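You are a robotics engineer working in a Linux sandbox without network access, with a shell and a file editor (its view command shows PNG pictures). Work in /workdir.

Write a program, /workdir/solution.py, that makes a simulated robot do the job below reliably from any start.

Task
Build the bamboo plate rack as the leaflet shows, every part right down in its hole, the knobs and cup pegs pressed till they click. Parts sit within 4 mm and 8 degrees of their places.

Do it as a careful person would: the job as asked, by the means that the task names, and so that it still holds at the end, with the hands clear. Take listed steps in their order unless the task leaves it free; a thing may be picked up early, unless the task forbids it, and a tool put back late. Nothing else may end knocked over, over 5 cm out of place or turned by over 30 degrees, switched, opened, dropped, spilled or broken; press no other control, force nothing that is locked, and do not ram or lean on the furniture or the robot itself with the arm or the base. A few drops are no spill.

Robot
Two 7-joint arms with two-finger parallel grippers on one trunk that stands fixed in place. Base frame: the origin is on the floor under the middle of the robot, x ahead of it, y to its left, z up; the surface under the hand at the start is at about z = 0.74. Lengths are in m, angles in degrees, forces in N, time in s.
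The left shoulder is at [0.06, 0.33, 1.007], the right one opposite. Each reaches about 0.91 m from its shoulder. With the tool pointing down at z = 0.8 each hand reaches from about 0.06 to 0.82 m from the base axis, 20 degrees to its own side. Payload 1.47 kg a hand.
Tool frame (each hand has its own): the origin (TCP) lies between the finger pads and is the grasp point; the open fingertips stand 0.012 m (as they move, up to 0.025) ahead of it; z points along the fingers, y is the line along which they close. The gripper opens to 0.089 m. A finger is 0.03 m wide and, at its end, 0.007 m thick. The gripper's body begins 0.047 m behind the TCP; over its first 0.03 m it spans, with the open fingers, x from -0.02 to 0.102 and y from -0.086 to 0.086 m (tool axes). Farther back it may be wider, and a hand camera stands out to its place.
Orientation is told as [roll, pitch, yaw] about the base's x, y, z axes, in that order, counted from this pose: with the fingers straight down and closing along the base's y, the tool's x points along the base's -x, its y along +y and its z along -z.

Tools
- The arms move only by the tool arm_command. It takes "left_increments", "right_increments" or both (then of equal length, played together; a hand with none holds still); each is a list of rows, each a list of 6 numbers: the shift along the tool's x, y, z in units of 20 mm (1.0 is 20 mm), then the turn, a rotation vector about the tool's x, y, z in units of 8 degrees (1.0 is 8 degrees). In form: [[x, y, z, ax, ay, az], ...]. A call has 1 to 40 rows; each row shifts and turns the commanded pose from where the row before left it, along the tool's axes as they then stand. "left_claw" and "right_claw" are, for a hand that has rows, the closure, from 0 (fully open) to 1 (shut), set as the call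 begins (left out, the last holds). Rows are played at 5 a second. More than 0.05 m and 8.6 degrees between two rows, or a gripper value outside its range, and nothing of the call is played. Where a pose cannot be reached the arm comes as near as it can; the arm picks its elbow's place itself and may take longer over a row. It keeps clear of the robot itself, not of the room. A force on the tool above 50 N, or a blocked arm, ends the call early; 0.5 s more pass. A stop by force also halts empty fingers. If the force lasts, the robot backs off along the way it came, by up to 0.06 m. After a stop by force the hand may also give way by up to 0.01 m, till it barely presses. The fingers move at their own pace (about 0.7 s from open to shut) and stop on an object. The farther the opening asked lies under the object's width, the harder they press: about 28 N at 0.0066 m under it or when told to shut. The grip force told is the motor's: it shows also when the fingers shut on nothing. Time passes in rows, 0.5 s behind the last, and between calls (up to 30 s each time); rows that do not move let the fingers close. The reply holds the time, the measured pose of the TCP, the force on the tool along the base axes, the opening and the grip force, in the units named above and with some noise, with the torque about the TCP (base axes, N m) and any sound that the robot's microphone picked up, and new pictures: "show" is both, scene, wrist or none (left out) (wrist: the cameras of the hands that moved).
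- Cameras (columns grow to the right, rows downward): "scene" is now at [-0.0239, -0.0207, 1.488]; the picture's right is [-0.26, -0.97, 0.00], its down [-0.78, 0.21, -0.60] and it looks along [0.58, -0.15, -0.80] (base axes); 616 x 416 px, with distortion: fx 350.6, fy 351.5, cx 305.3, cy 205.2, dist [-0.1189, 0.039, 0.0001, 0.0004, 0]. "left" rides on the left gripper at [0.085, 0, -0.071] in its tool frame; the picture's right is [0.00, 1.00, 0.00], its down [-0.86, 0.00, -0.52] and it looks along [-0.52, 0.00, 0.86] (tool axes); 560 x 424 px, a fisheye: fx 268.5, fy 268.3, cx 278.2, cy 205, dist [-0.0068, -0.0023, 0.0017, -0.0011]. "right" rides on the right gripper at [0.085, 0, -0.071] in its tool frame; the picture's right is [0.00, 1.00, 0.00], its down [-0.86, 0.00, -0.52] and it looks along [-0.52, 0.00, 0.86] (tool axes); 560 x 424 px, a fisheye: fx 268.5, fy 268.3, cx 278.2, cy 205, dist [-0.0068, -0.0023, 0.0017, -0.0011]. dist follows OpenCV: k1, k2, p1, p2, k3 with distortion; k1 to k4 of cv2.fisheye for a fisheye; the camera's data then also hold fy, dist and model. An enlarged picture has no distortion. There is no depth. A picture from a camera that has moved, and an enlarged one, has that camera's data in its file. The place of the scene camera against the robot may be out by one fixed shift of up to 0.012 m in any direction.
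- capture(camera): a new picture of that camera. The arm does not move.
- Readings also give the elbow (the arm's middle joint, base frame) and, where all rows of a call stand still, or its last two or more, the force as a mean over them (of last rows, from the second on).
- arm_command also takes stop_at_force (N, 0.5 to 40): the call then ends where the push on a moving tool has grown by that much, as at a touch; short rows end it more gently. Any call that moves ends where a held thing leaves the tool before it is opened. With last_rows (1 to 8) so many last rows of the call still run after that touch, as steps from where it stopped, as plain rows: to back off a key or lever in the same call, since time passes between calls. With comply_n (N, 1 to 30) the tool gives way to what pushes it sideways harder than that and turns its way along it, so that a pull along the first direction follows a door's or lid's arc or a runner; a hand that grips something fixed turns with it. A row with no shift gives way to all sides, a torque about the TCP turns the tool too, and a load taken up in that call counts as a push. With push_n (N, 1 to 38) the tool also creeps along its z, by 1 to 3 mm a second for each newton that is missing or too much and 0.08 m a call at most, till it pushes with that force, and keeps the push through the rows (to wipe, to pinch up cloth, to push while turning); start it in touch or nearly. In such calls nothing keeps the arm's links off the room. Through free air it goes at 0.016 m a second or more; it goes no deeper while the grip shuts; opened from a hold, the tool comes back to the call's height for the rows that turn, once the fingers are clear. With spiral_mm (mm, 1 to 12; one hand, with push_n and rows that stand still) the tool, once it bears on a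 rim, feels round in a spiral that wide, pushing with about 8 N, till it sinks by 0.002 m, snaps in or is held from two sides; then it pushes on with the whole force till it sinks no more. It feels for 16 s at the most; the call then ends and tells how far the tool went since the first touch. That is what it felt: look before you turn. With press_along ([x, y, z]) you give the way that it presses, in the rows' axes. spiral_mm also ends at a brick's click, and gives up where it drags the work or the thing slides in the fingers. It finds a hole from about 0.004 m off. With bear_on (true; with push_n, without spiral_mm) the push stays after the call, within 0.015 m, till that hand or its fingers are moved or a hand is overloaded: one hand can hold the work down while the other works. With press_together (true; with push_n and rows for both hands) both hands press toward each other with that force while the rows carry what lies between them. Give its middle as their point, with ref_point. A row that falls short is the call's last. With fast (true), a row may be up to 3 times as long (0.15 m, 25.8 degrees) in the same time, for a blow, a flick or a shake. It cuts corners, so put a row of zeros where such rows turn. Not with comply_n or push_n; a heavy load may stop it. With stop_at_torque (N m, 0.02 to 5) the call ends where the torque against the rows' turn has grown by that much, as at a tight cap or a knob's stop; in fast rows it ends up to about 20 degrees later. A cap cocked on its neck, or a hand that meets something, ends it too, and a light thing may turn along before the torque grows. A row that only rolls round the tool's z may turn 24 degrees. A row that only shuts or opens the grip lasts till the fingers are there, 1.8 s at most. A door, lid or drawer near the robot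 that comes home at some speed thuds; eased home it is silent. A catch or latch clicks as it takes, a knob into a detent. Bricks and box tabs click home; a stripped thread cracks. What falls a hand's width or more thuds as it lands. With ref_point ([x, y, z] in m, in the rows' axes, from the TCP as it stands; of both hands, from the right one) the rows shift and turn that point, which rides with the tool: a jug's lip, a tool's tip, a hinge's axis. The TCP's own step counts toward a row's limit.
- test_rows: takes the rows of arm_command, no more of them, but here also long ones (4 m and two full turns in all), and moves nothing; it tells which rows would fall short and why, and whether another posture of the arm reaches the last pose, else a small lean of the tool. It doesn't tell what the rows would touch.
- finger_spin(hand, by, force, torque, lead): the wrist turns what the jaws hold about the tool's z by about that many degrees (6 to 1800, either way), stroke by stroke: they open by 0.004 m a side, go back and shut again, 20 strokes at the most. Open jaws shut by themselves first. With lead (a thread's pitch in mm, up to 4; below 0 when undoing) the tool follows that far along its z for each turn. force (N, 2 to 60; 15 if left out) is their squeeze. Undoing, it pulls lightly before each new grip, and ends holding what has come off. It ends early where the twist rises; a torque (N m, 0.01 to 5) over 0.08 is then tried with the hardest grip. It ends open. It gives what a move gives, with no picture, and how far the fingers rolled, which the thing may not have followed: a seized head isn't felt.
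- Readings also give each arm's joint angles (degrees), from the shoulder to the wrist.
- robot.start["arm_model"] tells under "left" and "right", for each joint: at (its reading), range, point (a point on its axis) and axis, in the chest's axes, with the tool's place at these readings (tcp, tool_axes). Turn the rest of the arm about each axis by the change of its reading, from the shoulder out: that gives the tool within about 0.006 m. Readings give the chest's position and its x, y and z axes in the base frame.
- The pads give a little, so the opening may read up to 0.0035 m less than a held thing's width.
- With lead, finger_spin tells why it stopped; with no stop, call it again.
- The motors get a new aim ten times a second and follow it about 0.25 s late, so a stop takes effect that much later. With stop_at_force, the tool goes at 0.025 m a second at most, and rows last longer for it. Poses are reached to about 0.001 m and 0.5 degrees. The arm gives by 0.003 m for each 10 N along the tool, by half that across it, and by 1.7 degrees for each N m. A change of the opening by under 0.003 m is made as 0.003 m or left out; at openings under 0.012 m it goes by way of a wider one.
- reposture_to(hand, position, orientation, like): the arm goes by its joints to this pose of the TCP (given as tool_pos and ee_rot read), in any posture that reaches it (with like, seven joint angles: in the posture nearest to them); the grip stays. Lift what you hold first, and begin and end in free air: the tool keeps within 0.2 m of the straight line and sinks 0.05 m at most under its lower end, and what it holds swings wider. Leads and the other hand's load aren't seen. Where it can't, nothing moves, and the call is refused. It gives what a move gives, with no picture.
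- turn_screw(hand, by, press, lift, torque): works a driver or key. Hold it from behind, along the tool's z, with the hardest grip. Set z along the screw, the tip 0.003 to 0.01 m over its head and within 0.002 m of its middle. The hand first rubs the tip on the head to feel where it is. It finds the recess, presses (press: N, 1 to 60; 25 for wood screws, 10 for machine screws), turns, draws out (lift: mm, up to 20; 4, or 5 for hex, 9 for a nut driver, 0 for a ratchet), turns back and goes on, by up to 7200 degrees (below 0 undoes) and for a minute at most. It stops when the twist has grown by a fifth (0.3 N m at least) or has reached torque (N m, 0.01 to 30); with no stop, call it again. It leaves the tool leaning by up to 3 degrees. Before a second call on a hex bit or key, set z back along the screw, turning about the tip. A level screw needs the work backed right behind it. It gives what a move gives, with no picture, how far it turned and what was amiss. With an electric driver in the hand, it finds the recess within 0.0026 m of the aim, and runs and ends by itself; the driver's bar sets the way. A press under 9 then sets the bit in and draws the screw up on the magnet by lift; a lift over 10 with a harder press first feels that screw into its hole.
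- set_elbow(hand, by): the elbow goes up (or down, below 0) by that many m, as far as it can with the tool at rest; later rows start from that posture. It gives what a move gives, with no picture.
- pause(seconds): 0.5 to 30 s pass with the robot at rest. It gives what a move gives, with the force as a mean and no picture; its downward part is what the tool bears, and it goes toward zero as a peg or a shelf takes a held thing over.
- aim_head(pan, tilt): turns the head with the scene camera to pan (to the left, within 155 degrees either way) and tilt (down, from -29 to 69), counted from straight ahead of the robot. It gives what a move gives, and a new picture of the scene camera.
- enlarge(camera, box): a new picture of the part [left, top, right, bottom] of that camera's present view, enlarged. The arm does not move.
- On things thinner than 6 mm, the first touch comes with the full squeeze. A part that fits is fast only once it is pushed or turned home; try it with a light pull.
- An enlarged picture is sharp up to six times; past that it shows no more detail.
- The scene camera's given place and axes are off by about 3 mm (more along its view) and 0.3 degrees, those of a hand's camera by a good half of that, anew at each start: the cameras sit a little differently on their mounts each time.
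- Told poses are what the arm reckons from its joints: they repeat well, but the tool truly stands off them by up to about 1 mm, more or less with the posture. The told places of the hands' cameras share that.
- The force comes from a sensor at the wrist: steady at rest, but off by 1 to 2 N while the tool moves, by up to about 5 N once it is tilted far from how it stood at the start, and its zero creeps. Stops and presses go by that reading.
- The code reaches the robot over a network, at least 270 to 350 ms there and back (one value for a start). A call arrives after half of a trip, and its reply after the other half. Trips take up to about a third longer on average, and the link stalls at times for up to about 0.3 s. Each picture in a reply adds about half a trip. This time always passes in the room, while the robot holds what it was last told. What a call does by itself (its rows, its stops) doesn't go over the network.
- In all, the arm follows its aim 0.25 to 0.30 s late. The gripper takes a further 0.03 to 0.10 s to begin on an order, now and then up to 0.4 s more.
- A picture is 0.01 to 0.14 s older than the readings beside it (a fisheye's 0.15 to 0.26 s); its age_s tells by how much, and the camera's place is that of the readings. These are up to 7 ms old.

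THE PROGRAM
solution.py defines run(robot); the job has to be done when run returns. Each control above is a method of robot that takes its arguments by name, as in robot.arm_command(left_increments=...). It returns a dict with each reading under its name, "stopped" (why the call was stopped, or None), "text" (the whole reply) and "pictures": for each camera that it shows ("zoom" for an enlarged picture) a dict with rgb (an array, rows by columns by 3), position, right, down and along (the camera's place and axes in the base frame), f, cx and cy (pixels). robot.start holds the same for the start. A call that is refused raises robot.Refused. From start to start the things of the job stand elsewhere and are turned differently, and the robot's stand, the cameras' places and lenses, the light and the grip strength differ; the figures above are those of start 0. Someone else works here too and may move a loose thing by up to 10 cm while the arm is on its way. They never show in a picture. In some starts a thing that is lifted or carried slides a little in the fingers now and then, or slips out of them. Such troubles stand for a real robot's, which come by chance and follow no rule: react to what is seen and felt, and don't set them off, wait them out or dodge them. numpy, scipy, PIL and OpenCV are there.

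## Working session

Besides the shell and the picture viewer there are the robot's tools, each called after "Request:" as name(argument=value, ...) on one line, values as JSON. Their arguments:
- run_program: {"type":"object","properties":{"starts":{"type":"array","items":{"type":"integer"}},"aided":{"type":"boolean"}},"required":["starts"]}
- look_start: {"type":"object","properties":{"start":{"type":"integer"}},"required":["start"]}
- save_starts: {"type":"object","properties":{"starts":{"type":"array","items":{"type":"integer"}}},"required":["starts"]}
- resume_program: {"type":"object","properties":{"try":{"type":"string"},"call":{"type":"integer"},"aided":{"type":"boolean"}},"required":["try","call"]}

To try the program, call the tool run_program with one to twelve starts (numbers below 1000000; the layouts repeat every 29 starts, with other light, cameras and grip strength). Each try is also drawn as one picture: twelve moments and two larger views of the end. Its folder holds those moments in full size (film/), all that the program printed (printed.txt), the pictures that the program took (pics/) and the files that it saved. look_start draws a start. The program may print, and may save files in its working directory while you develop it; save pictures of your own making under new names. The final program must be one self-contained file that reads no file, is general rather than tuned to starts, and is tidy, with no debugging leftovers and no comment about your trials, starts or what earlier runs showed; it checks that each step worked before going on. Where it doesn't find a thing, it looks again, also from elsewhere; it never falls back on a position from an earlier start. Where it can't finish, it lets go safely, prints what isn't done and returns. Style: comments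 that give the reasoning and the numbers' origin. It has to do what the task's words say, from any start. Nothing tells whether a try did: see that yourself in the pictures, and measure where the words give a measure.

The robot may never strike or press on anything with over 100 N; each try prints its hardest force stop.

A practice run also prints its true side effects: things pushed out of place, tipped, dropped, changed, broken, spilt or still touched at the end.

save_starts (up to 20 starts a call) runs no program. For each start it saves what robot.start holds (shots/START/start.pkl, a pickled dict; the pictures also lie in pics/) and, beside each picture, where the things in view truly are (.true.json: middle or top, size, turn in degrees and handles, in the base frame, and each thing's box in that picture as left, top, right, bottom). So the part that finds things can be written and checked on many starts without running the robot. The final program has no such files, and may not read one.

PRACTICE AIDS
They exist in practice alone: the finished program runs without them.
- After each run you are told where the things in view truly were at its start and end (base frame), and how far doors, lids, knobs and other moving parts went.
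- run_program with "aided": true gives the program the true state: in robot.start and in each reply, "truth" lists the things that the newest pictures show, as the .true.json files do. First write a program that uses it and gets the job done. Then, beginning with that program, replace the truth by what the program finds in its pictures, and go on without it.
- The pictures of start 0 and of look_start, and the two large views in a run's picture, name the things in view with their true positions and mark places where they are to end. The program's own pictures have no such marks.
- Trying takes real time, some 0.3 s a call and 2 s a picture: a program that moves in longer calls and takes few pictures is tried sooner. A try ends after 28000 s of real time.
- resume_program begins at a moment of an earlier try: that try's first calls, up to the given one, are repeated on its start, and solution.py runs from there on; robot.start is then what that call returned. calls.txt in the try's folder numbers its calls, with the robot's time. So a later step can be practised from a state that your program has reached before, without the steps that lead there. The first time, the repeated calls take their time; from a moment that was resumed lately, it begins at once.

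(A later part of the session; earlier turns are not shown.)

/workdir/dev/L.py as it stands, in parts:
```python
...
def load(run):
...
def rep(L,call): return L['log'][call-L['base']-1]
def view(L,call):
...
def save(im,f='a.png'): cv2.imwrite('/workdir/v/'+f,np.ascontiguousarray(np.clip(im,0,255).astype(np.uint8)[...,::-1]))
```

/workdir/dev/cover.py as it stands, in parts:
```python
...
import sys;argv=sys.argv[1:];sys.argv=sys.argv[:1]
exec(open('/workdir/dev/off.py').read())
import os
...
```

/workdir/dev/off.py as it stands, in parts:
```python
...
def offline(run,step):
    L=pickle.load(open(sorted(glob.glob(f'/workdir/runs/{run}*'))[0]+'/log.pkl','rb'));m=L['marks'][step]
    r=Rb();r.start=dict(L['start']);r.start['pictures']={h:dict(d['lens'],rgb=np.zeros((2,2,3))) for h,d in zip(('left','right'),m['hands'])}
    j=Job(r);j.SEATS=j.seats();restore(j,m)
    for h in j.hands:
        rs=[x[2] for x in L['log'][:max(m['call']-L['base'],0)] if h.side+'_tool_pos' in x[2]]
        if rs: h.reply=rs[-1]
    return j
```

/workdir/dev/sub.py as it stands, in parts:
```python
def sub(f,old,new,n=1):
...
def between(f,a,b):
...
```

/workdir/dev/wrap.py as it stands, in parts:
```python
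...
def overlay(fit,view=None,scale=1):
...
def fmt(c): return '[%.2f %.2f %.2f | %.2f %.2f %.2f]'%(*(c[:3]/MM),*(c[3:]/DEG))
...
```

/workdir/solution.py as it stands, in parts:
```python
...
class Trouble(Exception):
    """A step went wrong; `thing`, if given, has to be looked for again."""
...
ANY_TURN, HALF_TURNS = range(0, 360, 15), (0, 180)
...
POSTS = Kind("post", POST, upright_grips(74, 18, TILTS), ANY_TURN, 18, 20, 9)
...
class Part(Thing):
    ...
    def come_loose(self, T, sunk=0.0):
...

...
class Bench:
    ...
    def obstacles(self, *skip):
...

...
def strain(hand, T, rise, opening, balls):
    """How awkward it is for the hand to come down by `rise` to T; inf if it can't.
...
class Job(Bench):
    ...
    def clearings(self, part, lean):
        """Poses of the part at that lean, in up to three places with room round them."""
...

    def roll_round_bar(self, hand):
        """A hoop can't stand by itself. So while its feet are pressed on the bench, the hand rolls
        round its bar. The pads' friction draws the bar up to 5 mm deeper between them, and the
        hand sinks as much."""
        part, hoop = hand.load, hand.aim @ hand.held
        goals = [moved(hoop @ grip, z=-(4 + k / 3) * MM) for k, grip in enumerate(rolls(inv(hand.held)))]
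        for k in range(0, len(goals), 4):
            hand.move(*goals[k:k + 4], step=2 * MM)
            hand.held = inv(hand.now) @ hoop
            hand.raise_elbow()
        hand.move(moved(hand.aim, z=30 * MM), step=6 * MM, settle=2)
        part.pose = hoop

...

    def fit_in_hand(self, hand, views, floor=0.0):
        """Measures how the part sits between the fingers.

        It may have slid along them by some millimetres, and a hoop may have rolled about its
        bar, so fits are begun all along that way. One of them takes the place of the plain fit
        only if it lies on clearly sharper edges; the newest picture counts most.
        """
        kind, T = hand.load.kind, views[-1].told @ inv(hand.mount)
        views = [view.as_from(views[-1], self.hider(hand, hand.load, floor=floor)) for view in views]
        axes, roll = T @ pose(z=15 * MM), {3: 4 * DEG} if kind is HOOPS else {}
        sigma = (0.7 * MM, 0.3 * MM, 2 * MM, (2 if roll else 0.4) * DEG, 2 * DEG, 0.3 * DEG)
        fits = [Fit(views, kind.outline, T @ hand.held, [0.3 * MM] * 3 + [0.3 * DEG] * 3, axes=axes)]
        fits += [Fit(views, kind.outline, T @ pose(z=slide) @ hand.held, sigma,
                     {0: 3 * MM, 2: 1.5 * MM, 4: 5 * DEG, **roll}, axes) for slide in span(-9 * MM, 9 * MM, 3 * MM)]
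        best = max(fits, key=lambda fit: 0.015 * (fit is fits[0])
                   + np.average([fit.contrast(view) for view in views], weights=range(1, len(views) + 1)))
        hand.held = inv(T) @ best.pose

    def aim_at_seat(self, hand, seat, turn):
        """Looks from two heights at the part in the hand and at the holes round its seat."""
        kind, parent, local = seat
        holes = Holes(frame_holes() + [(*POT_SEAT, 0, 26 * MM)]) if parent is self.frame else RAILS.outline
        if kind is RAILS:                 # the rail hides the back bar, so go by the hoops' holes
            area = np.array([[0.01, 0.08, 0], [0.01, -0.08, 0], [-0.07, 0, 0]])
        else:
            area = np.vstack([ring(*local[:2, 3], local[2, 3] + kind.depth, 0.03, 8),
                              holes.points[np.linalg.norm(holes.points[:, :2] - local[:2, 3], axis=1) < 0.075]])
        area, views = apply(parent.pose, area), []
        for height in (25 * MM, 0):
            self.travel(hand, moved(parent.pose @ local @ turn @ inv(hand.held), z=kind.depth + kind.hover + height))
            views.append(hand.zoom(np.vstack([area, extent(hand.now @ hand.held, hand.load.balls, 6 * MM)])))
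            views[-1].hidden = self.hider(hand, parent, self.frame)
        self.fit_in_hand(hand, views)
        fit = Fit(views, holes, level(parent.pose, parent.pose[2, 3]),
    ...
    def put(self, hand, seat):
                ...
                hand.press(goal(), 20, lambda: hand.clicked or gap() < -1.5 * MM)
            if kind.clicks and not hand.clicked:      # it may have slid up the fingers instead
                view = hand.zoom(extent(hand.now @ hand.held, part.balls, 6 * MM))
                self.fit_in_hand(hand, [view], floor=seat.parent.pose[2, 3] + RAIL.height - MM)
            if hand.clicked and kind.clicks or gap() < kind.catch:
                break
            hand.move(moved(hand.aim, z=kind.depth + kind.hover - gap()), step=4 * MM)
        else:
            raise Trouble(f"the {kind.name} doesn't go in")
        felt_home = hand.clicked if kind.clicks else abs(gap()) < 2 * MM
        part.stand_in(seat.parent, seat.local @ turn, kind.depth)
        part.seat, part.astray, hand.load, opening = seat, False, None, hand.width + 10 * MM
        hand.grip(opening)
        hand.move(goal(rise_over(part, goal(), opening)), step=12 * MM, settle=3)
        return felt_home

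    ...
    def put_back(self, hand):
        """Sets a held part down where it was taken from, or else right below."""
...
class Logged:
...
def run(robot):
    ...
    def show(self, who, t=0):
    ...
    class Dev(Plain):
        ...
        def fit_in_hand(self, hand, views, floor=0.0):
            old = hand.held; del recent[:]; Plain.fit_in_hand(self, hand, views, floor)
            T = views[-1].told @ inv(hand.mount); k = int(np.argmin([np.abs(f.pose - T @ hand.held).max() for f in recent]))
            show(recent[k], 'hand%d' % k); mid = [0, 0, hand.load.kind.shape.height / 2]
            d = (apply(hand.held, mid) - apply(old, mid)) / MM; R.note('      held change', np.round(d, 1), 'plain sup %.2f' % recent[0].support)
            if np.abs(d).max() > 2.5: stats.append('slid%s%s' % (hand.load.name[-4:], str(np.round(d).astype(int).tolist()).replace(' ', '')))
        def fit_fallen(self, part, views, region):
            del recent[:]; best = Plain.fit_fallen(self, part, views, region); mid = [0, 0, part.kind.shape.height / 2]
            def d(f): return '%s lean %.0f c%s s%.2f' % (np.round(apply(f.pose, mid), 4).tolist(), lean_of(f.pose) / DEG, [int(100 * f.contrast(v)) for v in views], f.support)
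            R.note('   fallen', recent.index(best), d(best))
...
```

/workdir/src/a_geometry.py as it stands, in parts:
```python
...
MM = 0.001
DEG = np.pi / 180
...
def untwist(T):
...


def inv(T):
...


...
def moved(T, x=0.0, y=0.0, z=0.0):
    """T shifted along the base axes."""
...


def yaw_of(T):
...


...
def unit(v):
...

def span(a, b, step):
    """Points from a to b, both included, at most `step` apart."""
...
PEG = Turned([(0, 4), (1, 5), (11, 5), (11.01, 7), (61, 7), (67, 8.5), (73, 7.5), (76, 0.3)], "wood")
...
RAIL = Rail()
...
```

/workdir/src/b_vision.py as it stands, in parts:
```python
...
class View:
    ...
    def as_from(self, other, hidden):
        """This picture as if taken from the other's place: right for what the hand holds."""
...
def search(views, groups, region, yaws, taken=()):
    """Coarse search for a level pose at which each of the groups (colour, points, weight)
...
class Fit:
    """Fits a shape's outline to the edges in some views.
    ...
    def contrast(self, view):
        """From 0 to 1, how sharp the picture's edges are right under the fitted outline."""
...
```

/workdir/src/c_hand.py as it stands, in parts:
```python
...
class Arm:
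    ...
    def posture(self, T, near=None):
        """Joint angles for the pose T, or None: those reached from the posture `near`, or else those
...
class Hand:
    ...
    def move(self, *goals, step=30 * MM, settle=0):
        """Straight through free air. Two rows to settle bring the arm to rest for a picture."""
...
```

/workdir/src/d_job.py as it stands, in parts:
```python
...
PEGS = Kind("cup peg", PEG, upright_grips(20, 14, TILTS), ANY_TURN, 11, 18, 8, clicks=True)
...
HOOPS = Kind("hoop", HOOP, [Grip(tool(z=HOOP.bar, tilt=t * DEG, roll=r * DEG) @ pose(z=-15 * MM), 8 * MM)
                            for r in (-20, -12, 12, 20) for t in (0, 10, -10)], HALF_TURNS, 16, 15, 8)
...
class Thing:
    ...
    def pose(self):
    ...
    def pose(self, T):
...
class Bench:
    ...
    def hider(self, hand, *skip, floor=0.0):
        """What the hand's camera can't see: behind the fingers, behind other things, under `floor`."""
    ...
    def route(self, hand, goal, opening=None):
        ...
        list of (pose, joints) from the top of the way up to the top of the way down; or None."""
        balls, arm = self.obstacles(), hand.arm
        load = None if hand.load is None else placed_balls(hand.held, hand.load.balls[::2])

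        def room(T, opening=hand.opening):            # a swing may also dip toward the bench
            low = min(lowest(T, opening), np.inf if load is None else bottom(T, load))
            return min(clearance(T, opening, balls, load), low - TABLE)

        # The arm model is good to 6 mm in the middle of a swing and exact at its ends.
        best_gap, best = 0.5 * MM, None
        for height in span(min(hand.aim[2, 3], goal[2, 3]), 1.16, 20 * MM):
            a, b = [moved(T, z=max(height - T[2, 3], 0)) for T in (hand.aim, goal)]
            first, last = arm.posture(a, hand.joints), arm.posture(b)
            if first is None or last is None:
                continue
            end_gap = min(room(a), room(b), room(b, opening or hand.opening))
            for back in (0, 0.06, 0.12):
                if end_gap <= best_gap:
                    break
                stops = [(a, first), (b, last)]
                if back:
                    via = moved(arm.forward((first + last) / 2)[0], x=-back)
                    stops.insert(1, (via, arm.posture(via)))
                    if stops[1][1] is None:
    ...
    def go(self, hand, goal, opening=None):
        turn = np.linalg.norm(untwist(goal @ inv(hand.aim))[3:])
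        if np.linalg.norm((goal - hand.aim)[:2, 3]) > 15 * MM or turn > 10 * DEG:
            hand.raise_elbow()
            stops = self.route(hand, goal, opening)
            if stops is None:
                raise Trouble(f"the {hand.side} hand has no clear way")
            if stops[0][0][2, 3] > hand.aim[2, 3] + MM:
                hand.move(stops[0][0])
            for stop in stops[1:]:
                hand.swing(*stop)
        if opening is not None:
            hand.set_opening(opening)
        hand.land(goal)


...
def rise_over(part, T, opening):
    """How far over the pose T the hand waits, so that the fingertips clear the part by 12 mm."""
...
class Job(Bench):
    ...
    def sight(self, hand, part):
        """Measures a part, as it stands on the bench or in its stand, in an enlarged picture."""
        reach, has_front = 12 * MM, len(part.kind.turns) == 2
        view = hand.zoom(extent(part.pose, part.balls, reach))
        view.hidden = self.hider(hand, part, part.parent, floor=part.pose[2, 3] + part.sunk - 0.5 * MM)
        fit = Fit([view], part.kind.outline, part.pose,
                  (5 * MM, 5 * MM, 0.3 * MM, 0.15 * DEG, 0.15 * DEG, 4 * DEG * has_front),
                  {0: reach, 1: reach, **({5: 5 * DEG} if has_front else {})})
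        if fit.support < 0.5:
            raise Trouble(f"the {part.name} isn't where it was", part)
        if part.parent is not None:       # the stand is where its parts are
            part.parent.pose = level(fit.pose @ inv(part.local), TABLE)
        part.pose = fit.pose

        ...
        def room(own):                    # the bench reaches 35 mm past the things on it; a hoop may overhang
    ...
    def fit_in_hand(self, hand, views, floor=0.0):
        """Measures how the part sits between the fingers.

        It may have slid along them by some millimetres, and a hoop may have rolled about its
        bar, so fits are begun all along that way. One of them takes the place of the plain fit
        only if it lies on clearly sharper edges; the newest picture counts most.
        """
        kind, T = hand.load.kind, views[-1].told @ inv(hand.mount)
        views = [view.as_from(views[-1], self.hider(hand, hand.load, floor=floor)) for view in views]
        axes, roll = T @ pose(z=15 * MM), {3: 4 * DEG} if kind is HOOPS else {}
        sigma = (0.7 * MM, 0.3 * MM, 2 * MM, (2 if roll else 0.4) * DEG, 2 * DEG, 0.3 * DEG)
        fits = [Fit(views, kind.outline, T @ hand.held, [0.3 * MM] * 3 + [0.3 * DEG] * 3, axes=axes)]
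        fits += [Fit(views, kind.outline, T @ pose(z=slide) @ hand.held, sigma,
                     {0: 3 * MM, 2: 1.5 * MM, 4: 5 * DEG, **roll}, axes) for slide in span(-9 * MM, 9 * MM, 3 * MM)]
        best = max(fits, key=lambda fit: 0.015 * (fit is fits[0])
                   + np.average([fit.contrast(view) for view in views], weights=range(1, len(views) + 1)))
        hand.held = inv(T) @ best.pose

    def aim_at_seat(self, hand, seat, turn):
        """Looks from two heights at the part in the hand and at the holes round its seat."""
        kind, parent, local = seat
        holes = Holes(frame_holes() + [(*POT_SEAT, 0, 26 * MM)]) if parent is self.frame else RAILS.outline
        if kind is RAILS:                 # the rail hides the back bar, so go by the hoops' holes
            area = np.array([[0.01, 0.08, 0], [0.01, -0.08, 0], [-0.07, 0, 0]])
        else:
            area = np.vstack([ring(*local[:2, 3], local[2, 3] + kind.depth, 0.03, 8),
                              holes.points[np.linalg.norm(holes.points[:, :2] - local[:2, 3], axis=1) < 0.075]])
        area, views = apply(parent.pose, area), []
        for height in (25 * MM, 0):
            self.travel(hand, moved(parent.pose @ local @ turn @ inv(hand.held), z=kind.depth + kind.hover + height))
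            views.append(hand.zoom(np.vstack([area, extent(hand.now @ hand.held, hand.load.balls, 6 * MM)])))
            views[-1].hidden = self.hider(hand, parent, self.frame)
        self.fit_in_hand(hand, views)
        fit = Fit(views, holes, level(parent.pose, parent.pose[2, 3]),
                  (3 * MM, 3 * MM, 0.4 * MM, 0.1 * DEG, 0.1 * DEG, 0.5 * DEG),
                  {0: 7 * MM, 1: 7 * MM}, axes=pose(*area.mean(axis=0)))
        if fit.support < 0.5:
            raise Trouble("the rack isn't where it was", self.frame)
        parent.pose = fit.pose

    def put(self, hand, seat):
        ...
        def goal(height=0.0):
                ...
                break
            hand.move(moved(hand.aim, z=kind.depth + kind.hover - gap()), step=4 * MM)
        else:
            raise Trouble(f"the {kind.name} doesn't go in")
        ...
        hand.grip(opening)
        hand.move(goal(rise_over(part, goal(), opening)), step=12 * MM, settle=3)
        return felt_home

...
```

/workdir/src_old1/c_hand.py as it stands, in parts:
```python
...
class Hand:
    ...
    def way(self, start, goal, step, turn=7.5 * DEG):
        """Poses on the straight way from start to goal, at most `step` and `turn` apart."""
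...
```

```bash
cd /workdir && cat > /tmp/p37b.py <<'E'
exec(open('/workdir/dev/off.py').read())
L=load('038_start37');j=offline('038_start37',8);h=j.right
held=L['held'][252-1][1][1]
peg=[t for t in j.things if t.kind is PEGS and t.seat is None][0]
h.load,h.held=peg,held
ims=[]
for calls in ((256,258),(269,)):
  h.reply=rep(L,calls[-1]-1)[2]
  views=[view(L,c) for c in calls]
  T=views[-1].told@inv(h.mount)
  views=[v.as_from(views[-1],j.hider(h,peg)) for v in views]
  axes=T@pose(z=8*MM)
  res=[]
  for tip in range(-70,71,7):
    for sl in (-6,0,6):
      f=Fit(views,PEG,axes@pose(z=sl*MM,pitch=tip*DEG)@inv(axes)@T@held,(2*MM,.3*MM,2*MM,.4*DEG,3*DEG,.3*DEG),{0:6*MM,2:3*MM,4:4*DEG},axes)
      res.append((np.mean([f.contrast(v) for v in views]),f.support,tip,sl,f))
  res.sort(key=lambda r:-r[0])
  for c,s,tip,sl,f in res[:6]:
    d=untwist(inv(axes)@f.pose@inv(T@held)@axes);print(round(c,3),round(s,2),tip,sl,fmt(d))
  ims.append(overlay(res[0][4])[::-1,::-1])
save(np.hstack(ims))
E
time python3 /tmp/p37b.py
```

```text
0.563 0.55 7 0 [-7.36 0.62 3.56 | 0.27 5.79 0.00]
0.555 0.52 28 -6 [-4.00 0.06 -7.68 | -0.83 16.88 0.08]
0.554 0.57 7 6 [-6.74 0.71 3.49 | 0.29 3.93 -0.01]
0.54 0.54 63 -6 [-6.10 -0.70 -5.78 | 0.52 70.14 -0.54]
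0.536 0.51 7 -6 [-5.06 0.69 2.21 | 0.40 2.40 0.02]
0.536 0.53 70 -6 [-3.94 -0.07 -8.40 | -0.33 72.61 0.22]
0.478 0.44 70 6 [-1.96 0.27 2.74 | 0.16 68.28 -0.14]
0.475 0.52 70 0 [-0.57 0.48 0.36 | -0.10 72.05 0.12]
0.457 0.42 63 0 [-0.85 -0.27 1.84 | 0.44 69.65 -0.29]
0.453 0.39 56 6 [-3.69 -0.23 5.91 | 0.40 62.63 -0.19]
0.445 0.34 63 6 [-2.89 0.05 4.59 | 0.04 65.14 -0.03]
0.442 0.39 70 -6 [2.25 0.09 -2.06 | 0.27 74.83 -0.18]
real	0m13.082s
user	0m12.861s
sys	0m0.492s
```

View /workdir/v/a.png

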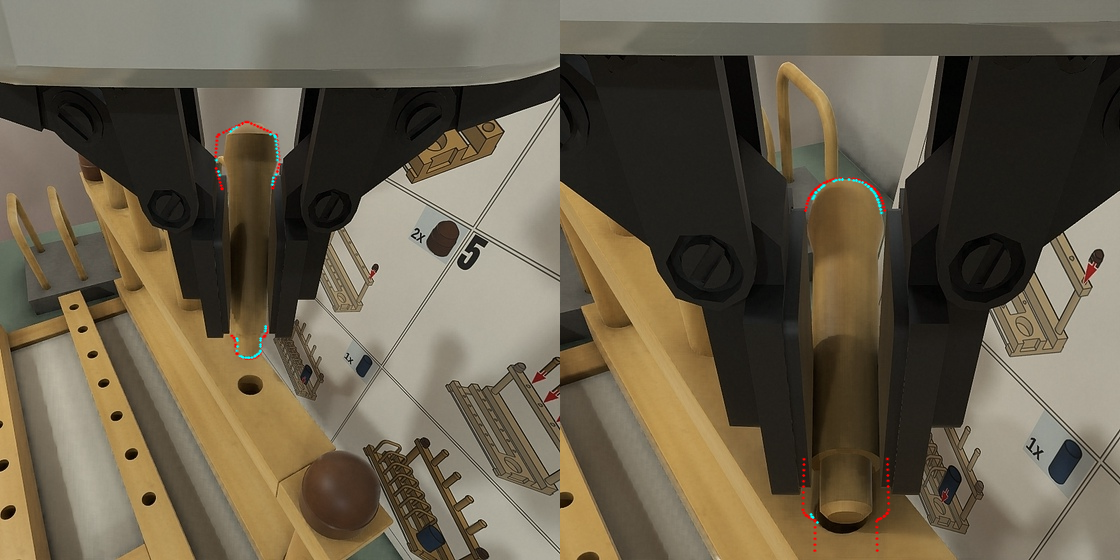

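```bash
cd /workdir && cat > /tmp/p37b.py <<'E'
exec(open('/workdir/dev/off.py').read())
L=load('038_start37');j=offline('038_start37',8);h=j.right
held=L['held'][252-1][1][1]
peg=[t for t in j.things if t.kind is PEGS and t.seat is None][0]
h.load,h.held=peg,held
print(np.round(held,4))
ims=[]
for calls in ((256,258),):
  h.reply=rep(L,calls[-1]-1)[2]
  views=[view(L,c) for c in calls]
  T=views[-1].told@inv(h.mount)
  views=[v.as_from(views[-1],j.hider(h,peg)) for v in views]
  axes=T@pose(*held[:3,3])
  res=[]
  for tip in range(-40,41,4):
    for sl in (-4,0,4):
      f=Fit(views,PEG,axes@pose(z=sl*MM,pitch=tip*DEG)@inv(axes)@T@held,(2*MM,.3*MM,2*MM,.4*DEG,3*DEG,.3*DEG),{0:6*MM,2:3*MM,4:3*DEG},axes)
      res.append((np.mean([f.contrast(v) for v in views]),f.support,tip,sl,f))
  res.sort(key=lambda r:-r[0])
  for c,s,tip,sl,f in res[:8]:
    d=untwist(inv(axes)@f.pose@inv(T@held)@axes);print(round(c,3),round(s,2),tip,sl,fmt(d),sum(len(m[1]) for m in f.matches))
  for k in range(3): ims.append(overlay(res[k][4],views[0],2)[::-1,::-1][100:800,300:760])
save(np.hstack(ims))
E
time python3 /tmp/p37b.py
```

```text
[[-0.9903  0.     -0.1392  0.0078]
 [ 0.      1.      0.      0.    ]
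 [ 0.1392  0.     -0.9903  0.0453]
 [ 0.      0.      0.      1.    ]]
0.665 0.83 20 4 [-3.24 0.51 3.12 | -0.63 21.07 0.06] 130
0.663 0.84 20 0 [-3.12 0.52 2.96 | -0.64 21.57 0.08] 132
0.662 0.81 32 4 [-3.12 0.64 2.88 | -0.77 23.32 0.05] 127
0.661 0.79 16 0 [-3.17 0.47 3.07 | -0.57 20.26 0.07] 124
0.661 0.82 24 4 [-3.20 0.59 3.00 | -0.70 22.19 0.06] 131
0.661 0.77 32 0 [-2.95 0.63 2.69 | -0.75 23.87 0.08] 121
0.661 0.82 24 0 [-3.11 0.56 2.90 | -0.67 22.54 0.08] 129
0.661 0.84 28 4 [-3.14 0.64 2.91 | -0.76 22.85 0.06] 132
real	0m9.089s
user	0m9.022s
sys	0m0.355s
```

View /workdir/v/a.png

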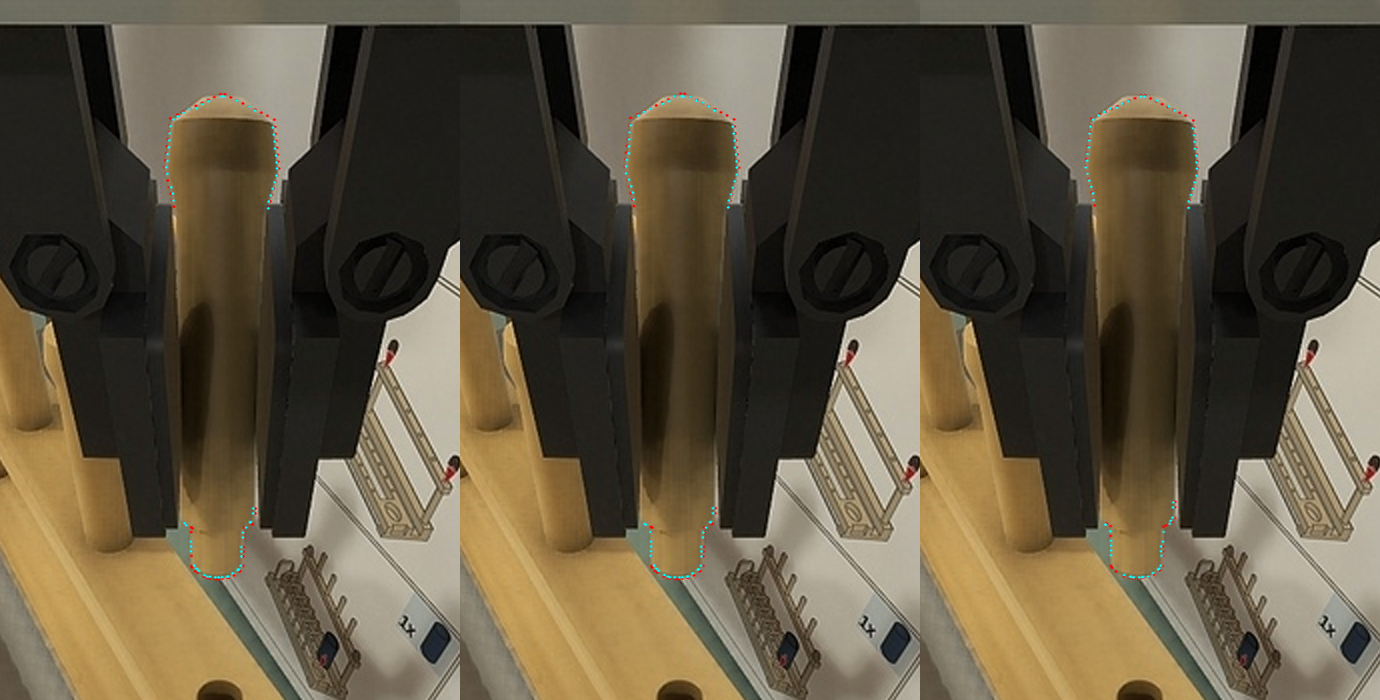

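```bash
cd /workdir && ls shots | tr '\n' ' '; cat > /tmp/p33.py <<'E'
exec(open('/workdir/dev/off.py').read())
L=load('038_start33');j=offline('038_start33',0)
print(np.round(j.rail.pose[:3,3],4),yaw_of(j.rail.pose)/DEG)
import json
for f in glob.glob('/workdir/shots/4/pics/*.true.json')[:3]:
    d=json.load(open(f)); d=d if isinstance(d,list) else d.get('things',d)
    print([ (t['name'],t.get('centre'),t.get('turn')) for t in d if 'rail' in t['name']])
E
python3 /tmp/p33.py; grep -h "_sight hole" runs/0[2-3]*/trace.txt | awk '{print $(NF-3), $NF}' | sort -n | awk '{printf "%s(%s) ",$1,$2}' | cut -c1-1500
```

```text
0 1 10 11 12 13 14 15 16 17 18 19 2 3 4 5 6 7 8 9 [ 0.364 -0.13   0.74 ] 0.0
[('cup rail', [0.365, -0.13, 0.748], None)]
[('cup rail', [0.365, -0.13, 0.748], None)]
[('cup rail', [0.365, -0.13, 0.748], None)]
0.00(n=0) 0.10(n=12) 0.11(n=14) 0.16(n=19) 0.21(n=28) 0.73(n=89) 0.73(n=98) 0.91(n=126) 0.91(n=126) 0.92(n=113) 0.92(n=128) 0.93(n=114) 0.94(n=117) 0.95(n=116) 0.95(n=117) 0.95(n=129) 0.96(n=115) 0.96(n=118) 0.96(n=135) 0.97(n=116) 0.97(n=117) 0.98(n=118) 0.98(n=119) 0.98(n=119) 0.98(n=121) 0.98(n=121) 0.98(n=122) 0.98(n=123) 0.98(n=123) 0.98(n=123) 0.98(n=123) 0.98(n=124) 0.98(n=124) 0.98(n=127) 0.98(n=140) 0.99(n=121) 0.99(n=121) 0.99(n=121) 0.99(n=122) 0.99(n=124) 0.99(n=125) 0.99(n=125) 0.99(n=126) 0.99(n=127) 0.99(n=131) 0.99(n=133) 1.00(n=119) 1.00(n=121) 1.00(n=122) 1.00(n=123) 1.00(n=123) 1.00(n=123) 1.00(n=124) 1.00(n=125) 1.00(n=126) 1.00(n=126) 1.00(n=126) 1.00(n=126) 1.00(n=128) 1.00(n=128) 1.00(n=130) 1.00(n=130) 1.00(n=137) 
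```

```bash
cd /workdir && grep -H "_sight hole" runs/0[2-3]*/trace.txt | grep "sup 0.[0-8]" | cut -c6-140; grep -H "found " runs/0[1-3]*/printed.txt | grep -v "can't\|cant" | sed 's/printed.txt://' | cut -c6-100 | head -60
```

```text
020_start14/trace.txt:    fit_080_15_sight hole [-5.63 6.97 -0.01 | -0.00 -0.00 -6.88] sup 0.10 sw 0.00 n=12
025_start3/trace.txt:    fit_178_1_sight hole [-0.19 0.57 -1.37 | 0.59 -0.06 -0.08] sup 0.73 sw -0.20 n=98
030_start8/trace.txt:    fit_082_15_sight hole [9.61 12.44 0.06 | 0.00 0.00 1.02] sup 0.16 sw -0.01 n=19
032_start11/trace.txt:    fit_102_16_sight hole [-4.36 -12.27 0.01 | 0.02 0.01 0.40] sup 0.11 sw 0.03 n=14
038_start33/trace.txt:    fit_080_15_sight hole [-1.43 -5.25 -0.10 | 0.02 0.01 -1.00] sup 0.73 sw -0.16 n=89
038_start33/trace.txt:    fit_102_19_sight hole [0.00 0.00 0.00 | 0.00 0.00 0.00] sup 0.00 sw 0.00 n=0
038_start36/trace.txt:    fit_101_17_sight hole [-7.82 -4.22 0.07 | -0.01 0.00 0.91] sup 0.21 sw 0.12 n=28
014_start5/found again 0.80, moved by [48. 42.]
017_start12/found again 0.69, moved by [ 48. -14.]
017_start14/found again 0.77, moved by [-86.  -2.]
018_start12/  found pot [ 48. -14.]
018_start12/  found pot [0. 0.]
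018_start12/  found pot [0. 0.]
018_start12/  found pot [-2.  0.]
019_start12/  found pot [ 48. -14.]
020_start14/  found cup rail [-38. -86.]
020_start14/  found hoop stand [40. -4.]
020_start14/  found frame [-4.  0.]
020_start14/  found frame [ 0. -2.]
020_start14/  found frame [0. 0.]
020_start19/  found leaflet [ 0. -2.]
020_start19/  found knob [-2.  0.]
030_start2/  found frame [ 2. -0.]
030_start2/  found frame [0. 0.]
030_start2/  found frame [0. 0.]
030_start2/  found frame [0. 0.]
030_start2/  found frame [0. 0.]
030_start2/  found frame [0. 0.]
030_start2/  found frame [0. 0.]
030_start8/  found cup rail [24. 78.]
030_start8/  found cup rail [0. 0.]
030_start8/  found cup rail [0. 0.]
030_start8/  found cup rail [0. 0.]
032_start11/  found cup rail [   2. -100.]
033_start15/  found peg stand [-2. -6.]
033_start15/  found peg stand [0. 0.]
033_start15/  found peg stand [0. 0.]
033_start15/  found peg stand [0. 0.]
033_start15/  found peg stand [0. 0.]
033_start15/  found peg stand [0. 0.]
033_start15/  found peg stand [-2.  2.]
034_start15/  found True peg stand [-2. -6.]
034_start15/  found True peg stand [-4. -4.]
035_start0/  found True hoop stand [-4.  4.]
035_start12/  found True pot [-2.  4.]
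035_start19/  found True leaflet [ 0. -2.]
035_start19/  found True knob [-2. -2.]
035_start19/  found True hoop stand [-56.  36.]
038_start36/  found True cup rail [-30. -62.]
038_start39/  found True knob [ 20. -74.]
```

```bash
cd /workdir && cat runs/035_start19*/printed.txt; grep -n "==== step\|TROUBLE\|fallen " runs/035_start19*/trace.txt | sed -n 14,60p | cut -c1-120; echo; cat runs/020_start14*/printed.txt | head -12; grep -n "==== step\|TROUBLE" runs/020_start14*/trace.txt | sed -n 1,30p | cut -c1-120
```

```text
  found True leaflet [ 0. -2.]
  found True knob [-2. -2.]
  stands 0.26
  found True hoop stand [-56.  36.]
The rack is built.
frail0 OK2 fknob0 OK4 f peg89 f peg88 f peg0 OK7 fhoop26 fhoop23 againhoop pushhoop fhoop75 againhoop OK9 fhoop0 slidhoop[1,-1,-4] OK12 fhoop112 fhoop90 fhoop91 OK15 t=1697
394:   fallen 0 [0.5425, -0.2798, 0.7688] lean 89 c[82, 82, 82] s0.99
419:   fallen 3 [0.343, -0.0194, 0.7489] lean 88 c[82, 82, 82] s1.00
445:   fallen 15 [0.3606, -0.1716, 0.778] lean 0 c[79, 79, 78] s1.00
477:==== step 8 cup peg call 388
510:==== step 9 hoop call 415
524:!!!! TROUBLE the hoop has slipped out of the fingers
535:   fallen 15 [0.4018, 0.3279, 0.7977] lean 26 c[71, 77, 79] s0.95
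546:!!!! TROUBLE the fingers missed the hoop
557:   fallen 14 [0.4, 0.3279, 0.7987] lean 23 c[69, 74, 75] s0.89
570:!!!! TROUBLE the left hand fell short of its goal (stopped (left hand): the held thing left the tool; the commanded 
594:!!!! TROUBLE the hoop isn't right down
603:!!!! TROUBLE the hoop isn't where it was
614:   fallen 15 [0.459, -0.076, 0.7738] lean 75 c[74, 75, 74] s0.98
651:==== step 10 hoop call 525
658:!!!! TROUBLE the hoop isn't where it was
690:==== step 11 hoop call 556
716:==== step 12 hoop call 576
730:!!!! TROUBLE the hoop has slipped out of the fingers
741:   fallen 17 [0.4472, 0.3745, 0.7865] lean 0 c[77, 78, 78] s1.00
767:==== step 13 hoop call 617
794:==== step 14 hoop call 638
822:==== step 15 hoop call 659
836:!!!! TROUBLE the hoop has slipped out of the fingers
847:   fallen 14 [0.5955, 0.4132, 0.7583] lean 112 c[78, 80, 79] s0.97
857:!!!! TROUBLE the fingers missed the hoop
868:   fallen 17 [0.6492, 0.3668, 0.7435] lean 90 c[82, 83, 82] s0.95
893:   fallen 0 [0.3335, 0.0696, 0.7441] lean 91 c[83, 83, 83] s0.95
934:==== step 16 pot call 750

Trying again: the cup rail isn't where it was.
  found cup rail [-38. -86.]
Trying again: the hoop has slipped out of the fingers.
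  found hoop stand [40. -4.]
Trying again: the rack isn't where it was.
  found frame [-4.  0.]
Trying again: the rack isn't where it was.
  found frame [ 0. -2.]
Trying again: the rack isn't where it was.
  found frame [0. 0.]
Stopped: the rack isn't where it was.
Not fitted: hoop, hoop, pot
47:==== step 0 post call 36
75:==== step 1 post call 57
102:==== step 2 cup rail call 76
108:!!!! TROUBLE the cup rail isn't where it was
140:==== step 3 knob call 106
181:==== step 4 knob call 139
222:==== step 5 cup peg call 171
255:==== step 6 cup peg call 198
288:==== step 7 cup peg call 225
321:==== step 8 cup peg call 252
355:==== step 9 hoop call 279
381:==== step 10 hoop call 299
408:==== step 11 hoop call 319
434:==== step 12 hoop call 339
460:==== step 13 hoop call 359
502:==== step 14 hoop call 393
515:!!!! TROUBLE the hoop has slipped out of the fingers
540:!!!! TROUBLE the rack isn't where it was
560:!!!! TROUBLE the rack isn't where it was
581:!!!! TROUBLE the rack isn't where it was
604:!!!! TROUBLE the rack isn't where it was
```

```bash
cd /workdir && cat > dev/turned.py <<'E'
# wide in-hand search on logged in-hand fits with low support
exec(open('/workdir/dev/off.py').read())
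import re,os
def events(d):
    step=None
    for l in open(d+'/trace.txt'):
        m=re.match(r'==== step (\d+)',l)
        if m: step=int(m[1])
        m=re.search(r'fit_(\d+)_\d+_hand(\d).* sup ([\d.]+)',l)
        if m: yield step,int(m[1]),float(m[3])
for pat in sys.argv[1:]:
  for d in sorted(glob.glob('/workdir/runs/'+pat)):
    if not os.path.exists(d+'/log.pkl'): continue
    run=d.split('/')[-1];ev=[e for e in events(d) if e[2]<0.75]
    if not ev: continue
    L=load(run)
    for step,call,sup in ev:
        j=offline(run,step);side=rep(L,call)[1]['camera'];k=('left','right').index(side);h=j.hands[k]
        name,held=L['held'][call-L['base']-1][k]
        two=rep(L,call-2)[0]=='enlarge'
        h.load=min((t for t in j.things if t.name==name and t.seat is None),key=lambda t:t.pose[0,3]);h.held=held
        h.reply=rep(L,call-1)[2];kind=h.load.kind
        views=[view(L,c) for c in ((call-2,call) if two else (call,))]
        floor=0 if two else j.rail.pose[2,3]+RAIL.height-MM
        T=views[-1].told@inv(h.mount)
        views=[v.as_from(views[-1],j.hider(h,h.load,floor=floor)) for v in views]
        sharp=lambda f:np.average([f.contrast(v) for v in views],weights=range(1,len(views)+1))
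        axes,roll=T@pose(z=15*MM),{3:4*DEG} if kind is HOOPS else {}
        sigma=(0.7*MM,0.3*MM,2*MM,(2 if roll else 0.4)*DEG,2*DEG,0.3*DEG)
        fits=[Fit(views,kind.outline,T@held,[0.3*MM]*3+[0.3*DEG]*3,axes=axes)]
        fits+=[Fit(views,kind.outline,T@pose(z=s)@held,sigma,{0:3*MM,2:1.5*MM,4:5*DEG,**roll},axes) for s in span(-9*MM,9*MM,3*MM)]
        best=max(fits,key=lambda f:0.015*(f is fits[0])+sharp(f))
        t0=time.time();wide=[]
        for z in (15*MM,45*MM):
            for tip in (-60,-45,-32,-22,-12,12,22,32,45,60):
                ax=T@pose(z=z)
                wide.append(Fit(views,kind.outline,ax@pose(pitch=tip*DEG,z=-0)@pose(z=-z)@held,(2*MM,)+sigma[1:],{0:6*MM,2:6*MM,4:5*DEG},ax))
        w=max(wide,key=lambda f:sharp(f)+0.3*f.support)
        n=lambda f:sum(len(m[1]) for m in f.matches)
        dd=untwist(inv(T)@w.pose@inv(held))
        print(run,call,name,'2' if two else '1','best %.2f s%.2f n%d | wide %.2f s%.2f n%d tip %.0f | gain %.2f %.2f  %.0fs'%(sharp(best),best.support,n(best),sharp(w),w.support,n(w),dd[4]/DEG,sharp(w)-sharp(best),w.support-best.support,time.time()-t0),flush=True)
E
(timeout 560 python3 dev/turned.py '038_start3[0-4]*' '038_start29*' > /tmp/t1.txt 2>&1 &) ; timeout 560 python3 dev/turned.py '038_start3[5-9]*' '038_start40*' > /tmp/t2.txt 2>&1; sleep 5; cat /tmp/t1.txt /tmp/t2.txt | cut -c5-
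```

```text
start30 200 cup peg 2 best 0.64 s0.70 n132 | wide 0.63 s0.69 n130 tip -0 | gain -0.00 -0.01  3s
start30 226 cup peg 2 best 0.63 s0.68 n127 | wide 0.62 s0.65 n132 tip -1 | gain -0.01 -0.03  3s
start30 251 cup peg 2 best 0.60 s0.48 n92 | wide 0.59 s0.55 n115 tip -15 | gain -0.02 0.07  3s
start30 341 hoop 2 best 0.50 s0.73 n192 | wide 0.49 s0.71 n172 tip -1 | gain -0.01 -0.02  4s
start31 276 cup peg 2 best 0.62 s0.65 n133 | wide 0.60 s0.61 n131 tip -2 | gain -0.01 -0.03  3s
start31 302 hoop 2 best 0.53 s0.77 n271 | wide 0.52 s0.71 n232 tip -2 | gain -0.01 -0.06  4s
start32 258 cup peg 2 best 0.65 s0.68 n130 | wide 0.65 s0.68 n123 tip 1 | gain -0.00 -0.00  3s
start32 369 hoop 2 best 0.56 s0.65 n207 | wide 0.56 s0.65 n187 tip -2 | gain 0.01 0.00  4s
start32 409 hoop 2 best 0.53 s0.72 n236 | wide 0.40 s0.44 n141 tip -7 | gain -0.13 -0.28  4s
start33 91 cup rail 2 best 0.60 s0.71 n172 | wide 0.49 s0.49 n119 tip -5 | gain -0.11 -0.22  1s
start35 177 cup peg 2 best 0.62 s0.65 n124 | wide 0.61 s0.69 n123 tip 2 | gain -0.01 0.05  3s
start35 204 cup peg 2 best 0.62 s0.66 n126 | wide 0.62 s0.65 n140 tip -17 | gain 0.00 -0.01  3s
start35 231 cup peg 2 best 0.62 s0.64 n122 | wide 0.60 s0.60 n120 tip -5 | gain -0.02 -0.04  3s
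start37 258 cup peg 2 best 0.47 s0.43 n78 | wide 0.65 s0.84 n132 tip 22 | gain 0.18 0.41  4s
start37 269 cup peg 1 best 0.38 s0.48 n32 | wide 0.66 s0.86 n67 tip 63 | gain 0.28 0.38  2s
start38 177 cup peg 2 best 0.64 s0.67 n122 | wide 0.65 s0.69 n140 tip -1 | gain 0.01 0.02  3s
start38 229 cup peg 2 best 0.62 s0.64 n119 | wide 0.62 s0.65 n114 tip 2 | gain 0.01 0.01  3s
start39 116 knob 1 best 0.62 s0.77 n175 | wide 0.73 s0.90 n66 tip 61 | gain 0.11 0.14  1s
start39 249 cup peg 2 best 0.64 s0.65 n125 | wide 0.65 s0.67 n122 tip 1 | gain 0.01 0.01  3s
start39 276 cup peg 2 best 0.61 s0.65 n114 | wide 0.62 s0.66 n111 tip 1 | gain 0.01 0.01  3s
start40 229 cup peg 2 best 0.63 s0.69 n136 | wide 0.63 s0.72 n147 tip -1 | gain 0.00 0.03  3s
start40 256 cup peg 2 best 0.59 s0.64 n123 | wide 0.59 s0.65 n132 tip -2 | gain 0.00 0.01  3s
```

```bash
cd /workdir && cat > /tmp/e1.py <<'E'
exec(open('/workdir/dev/sub.py').read())
# rail shifted by a hole
sub(D,'''        fit = Fit([view], part.kind.outline, part.pose,
                  (5 * MM, 5 * MM, 0.3 * MM, 0.15 * DEG, 0.15 * DEG, 4 * DEG * has_front),
                  {0: reach, 1: reach, **({5: 5 * DEG} if has_front else {})})
        if fit.support < 0.5:
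''','''        # Moved along itself by one hole, the rail would still match in all but its end holes.
        fit, *shifted = [Fit([view], part.kind.outline, part.pose @ pose(y=y * MM),
                             (5 * MM, 5 * MM, 0.3 * MM, 0.15 * DEG, 0.15 * DEG, 4 * DEG * has_front),
                             {0: reach, 1: reach, **({5: 5 * DEG} if has_front else {})})
                         for y in [0] + [62, -62] * (part is self.rail)]
        if fit.support < max([0.5] + [other.support - 0.05 for other in shifted]):
''')
# straight up after letting go
sub(D,'''        hand.move(goal(rise_over(part, goal(), opening)), step=12 * MM, settle=3)
''','''        hand.move(moved(hand.aim, z=rise_over(part, hand.aim, opening)), step=12 * MM, settle=3)
''')
# slanted way up
sub(D,'''        # The arm model is good to 6 mm in the middle of a swing and exact at its ends.
        best_gap, best = 0.5 * MM, None
        for height in span(min(hand.aim[2, 3], goal[2, 3]), 1.16, 20 * MM):
            a, b = [moved(T, z=max(height - T[2, 3], 0)) for T in (hand.aim, goal)]
            first, last = arm.posture(a, hand.joints), arm.posture(b)
            if first is None or last is None:
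                continue
''','''        def way_up(height):               # at full stretch the hand can only rise by drawing in
            for inward in (0, 0.03, 0.06):
                shift = np.r_[inward * unit(arm.shoulder[:2] - hand.aim[:2, 3]), max(height - hand.aim[2, 3], 0)]
                joints = arm.posture(moved(hand.aim, *shift), hand.joints)
                if joints is not None and (not inward or all(
                        room(moved(hand.aim, *some)) > 3 * MM for some in span(0 * shift, shift, 10 * MM)[1:])):
                    return moved(hand.aim, *shift), joints
            return None, None

        # The arm model is good to 6 mm in the middle of a swing and exact at its ends.
        best_gap, best = 0.5 * MM, None
        for height in span(min(hand.aim[2, 3], goal[2, 3]), 1.16, 20 * MM):
            b = moved(goal, z=max(height - goal[2, 3], 0))
            (a, first), last = way_up(height), arm.posture(b)
            if first is None or last is None:
                continue
''')
sub(D,'''            if stops[0][0][2, 3] > hand.aim[2, 3] + MM:
''','''            if np.linalg.norm(stops[0][0] - hand.aim) > MM:
''')
# turned in the fingers
old=between(D,'        best = max(fits, key=lambda fit: 0.015','    def aim_at_seat')
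print(old)
E
cat dev/sub.py; python3 /tmp/e1.py
```

```text
def sub(f,old,new,n=1):
    f='/workdir/'+f;s=open(f).read();assert s.count(old)>=1,(f,old);assert n==0 or s.count(old)==n,(f,old,s.count(old));open(f,'w').write(s.replace(old,new))
def between(f,a,b):
    s=open('/workdir/'+f).read();i=s.index(a);return s[i:s.index(b,i)]
A,B,C,D,W='src/a_geometry.py','src/b_vision.py','src/c_hand.py','src/d_job.py','dev/wrap.py'
        best = max(fits, key=lambda fit: 0.015 * (fit is fits[0])
                   + np.average([fit.contrast(view) for view in views], weights=range(1, len(views) + 1)))
        hand.held = inv(T) @ best.pose
```

```bash
cd /workdir && cat > /tmp/e2.py <<'E'
exec(open('/workdir/dev/sub.py').read())
old=between(D,'    def fit_in_hand(','    def aim_at_seat')
sub(D,old,'''    def fit_in_hand(self, hand, views, floor=0.0):
        """Measures how the part sits between the fingers.

        It may have slid along them by some millimetres, and a hoop may have rolled about its
        bar, so fits are begun all along that way. One of them takes the place of the plain fit
        only if it lies on clearly sharper edges. A post or a peg may also have tipped far over
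        between the pads; it is then held too loosely to be pushed in.
        """
        kind, T = hand.load.kind, views[-1].told @ inv(hand.mount)
        views = [view.as_from(views[-1], self.hider(hand, hand.load, floor=floor)) for view in views]

        def sharpness(fit):               # the newest picture counts most
            return np.average([fit.contrast(view) for view in views], weights=range(1, len(views) + 1))

        axes, roll = T @ pose(z=15 * MM), {3: 4 * DEG} if kind is HOOPS else {}
        sigma = (0.7 * MM, 0.3 * MM, 2 * MM, (2 if roll else 0.4) * DEG, 2 * DEG, 0.3 * DEG)
        fits = [Fit(views, kind.outline, T @ hand.held, [0.3 * MM] * 3 + [0.3 * DEG] * 3, axes=axes)]
        fits += [Fit(views, kind.outline, T @ pose(z=slide) @ hand.held, sigma,
                     {0: 3 * MM, 2: 1.5 * MM, 4: 5 * DEG, **roll}, axes) for slide in span(-9 * MM, 9 * MM, 3 * MM)]
        best = max(fits, key=lambda fit: sharpness(fit) + 0.015 * (fit is fits[0]))
        tipped = []
        if kind in (POSTS, PEGS) and best.support < 0.75:
            for z, angle, sign in product((15 * MM, 45 * MM), (12, 22, 32, 45, 60), (1, -1)):
                guess = T @ pose(z=z, pitch=sign * angle * DEG) @ pose(z=-z) @ hand.held
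                tipped.append(Fit(views, kind.outline, guess, (2 * MM, *sigma[1:]),
                                  {0: 6 * MM, 2: 6 * MM, 4: 5 * DEG}, T @ pose(z=z)))
        # A truly tipped part gains about 0.2 in sharpness, a chance likeness 0.01.
        tipped = [fit for fit in tipped if fit.support > 0.65 and sharpness(fit) > sharpness(best) + 0.08]
        hand.held = inv(T) @ max(tipped, key=sharpness, default=best).pose
        if tipped:
            self.set_aside(hand, "has tipped in the fingers")

''')
sub(D,'''            raise Trouble(f"the {kind.name} doesn't go in")
''','''            if kind is not HOOPS:         # which wouldn't stand
                self.set_aside(hand, "doesn't go in")
            raise Trouble("the hoop doesn't go in")
''')
sub(D,'''    def roll_round_bar(self, hand):''','''    def set_aside(self, hand, why):
        """Sets a badly held part down, in a clearing if there is one, to be taken anew."""
        part, balls = hand.load, self.obstacles()
        stops = [stop @ pose(yaw=turn * DEG) for lean in (0, 90) for stop in self.clearings(part, lean * DEG)
                 for turn in HALF_TURNS]
        costs = [strain(hand, moved(stop @ inv(hand.held), z=5 * MM), 25 * MM, hand.width + 18 * MM, balls)
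                 for stop in stops]
        if min(costs, default=np.inf) < np.inf:
            hand.source = moved(stops[np.argmin(costs)], z=25 * MM)
        self.put_back(hand)
        part.come_loose(part.pose)
        raise Trouble(f"the {part.name} {why}", part)

    def roll_round_bar(self, hand):''')
sub(W,'''            old = hand.held; del recent[:]; Plain.fit_in_hand(self, hand, views, floor)
''','''            old = hand.held; del recent[:]
            def aside(hand, why):
                T = views[-1].told @ inv(hand.mount); k = int(np.argmin([np.abs(f.pose - T @ hand.held).max() for f in recent]))
                show(recent[k], 'hand%d' % k); stats.append('tipped'); Plain.set_aside(self, hand, why)
            self.set_aside = aside
            try: Plain.fit_in_hand(self, hand, views, floor)
            finally: del self.set_aside
''')
E
python3 /tmp/e2.py && awk 'length>120' src/*.py; python3 build.py 9 038_start37 8 && python3 - <<'E'
import re
s=open('/workdir/solution.py').read()
print(len(s))
E
cat dev/smoke.py
```

```text
resume 038_start37 call 243
119075
# replays the replies of an earlier try to solution.py, as far as its calls agree
import pickle,cv2,os,runpy,sys,glob
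L=pickle.load(open(sorted(glob.glob('/workdir/runs/'+(sys.argv[1] if len(sys.argv)>1 else '020_start5')+'*'))[0]+'/log.pkl','rb'))
class End(BaseException): pass
class Robot:
    start=L['start'];n=0
    class Refused(Exception): pass
    def __getattr__(s,name):
        def call(**k):
            if s.n>=min(len(L['log']),int(sys.argv[2]) if len(sys.argv)>2 else 60) or L['log'][s.n][0]!=name: print('replay ends at',s.n,name);raise End
            r=L['log'][s.n][2];s.n+=1
            for p in r.get('pictures',{}).values(): p['rgb']=cv2.imdecode(p['rgb'],1)
            return r
        return call
os.makedirs('/tmp/smoke',exist_ok=True);os.chdir('/tmp/smoke')
try: runpy.run_path('/workdir/solution.py')['run'](Robot())
except End: pass
```

Request:
resume_program(try="038_start37", call=243)

```text
start 37: the program ran to its end; ended at 1097 s after 240 calls; force stops 0; side effects: pr peg0 on the floor; picture: runs/039_start37/film.png
truly, at the start (base frame, m): plate rack frame middle [0.502, -0.004, 0.758], turned -86.0 degrees; plate hoop middle [0.478, 0.251, 0.791], turned -1.0 degrees; plate hoop middle [0.518, 0.25, 0.791], turned -1.0 degrees; plate hoop middle [0.558, 0.249, 0.791], turned -1.0 degrees; plate hoop middle [0.598, 0.248, 0.791], turned -1.0 degrees; plate hoop middle [0.638, 0.247, 0.791], turned -1.0 degrees; plate hoop middle [0.678, 0.246, 0.791], turned -1.0 degrees; plate hoop middle [0.718, 0.245, 0.791], turned -1.0 degrees; cup rail middle [0.361, -0.043, 0.748], turned -88.0 degrees; rack post middle [0.573, -0.289, 0.813], turned -85.0 degrees; rack post middle [0.578, -0.349, 0.813], turned -85.0 degrees; spoon pot middle [0.49, -0.477, 0.782], turned 9.0 degrees; post knob middle [0.356, -0.291, 0.751], turned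 178.0 degrees; post knob middle [0.382, -0.377, 0.751], turned -70.0 degrees; cup peg middle [0.513, -0.295, 0.787], turned -85.0 degrees; cup peg middle [0.518, -0.354, 0.787], turned -85.0 degrees
truly, at the end (base frame, m): plate rack frame middle [0.502, -0.004, 0.758], turned -86.0 degrees; plate hoop middle [0.478, 0.251, 0.791], turned -1.0 degrees; plate hoop middle [0.518, 0.25, 0.791], turned -1.0 degrees; plate hoop middle [0.558, 0.249, 0.791], turned -1.0 degrees; plate hoop middle [0.598, 0.248, 0.791], turned -1.0 degrees; plate hoop middle [0.638, 0.247, 0.791], turned -1.0 degrees; plate hoop middle [0.678, 0.246, 0.791], turned -1.0 degrees; plate hoop middle [0.718, 0.245, 0.791], turned -1.0 degrees; cup rail middle [0.574, 0.0, 0.876], turned -86.0 degrees; rack post middle [0.564, 0.15, 0.825], turned 34.0 degrees; rack post middle [0.584, -0.149, 0.825], turned 3.0 degrees; spoon pot middle [0.49, -0.477, 0.782], turned 9.0 degrees; post knob middle [0.584, -0.149, 0.895], turned -163.0 degrees; post knob middle [0.564, 0.15, 0.895], turned -95.0 degrees; cup peg middle [0.438, -0.394, 0.008], turned 39.0 degrees; cup peg middle [0.576, -0.03, 0.911], turned 33.0 degrees
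Trying again: the cup peg has slipped out of the fingers.
Trying again: the fingers were stopped short of the cup peg.
Trying again: the fallen cup peg can't be found.
Stopped: the fallen cup peg can't be found.
Not fitted: cup peg, hoop, hoop, hoop, hoop, hoop, hoop, hoop, pot
f peg89 f peg89 f? f? f? f? f? f? f? f? t=1097
```

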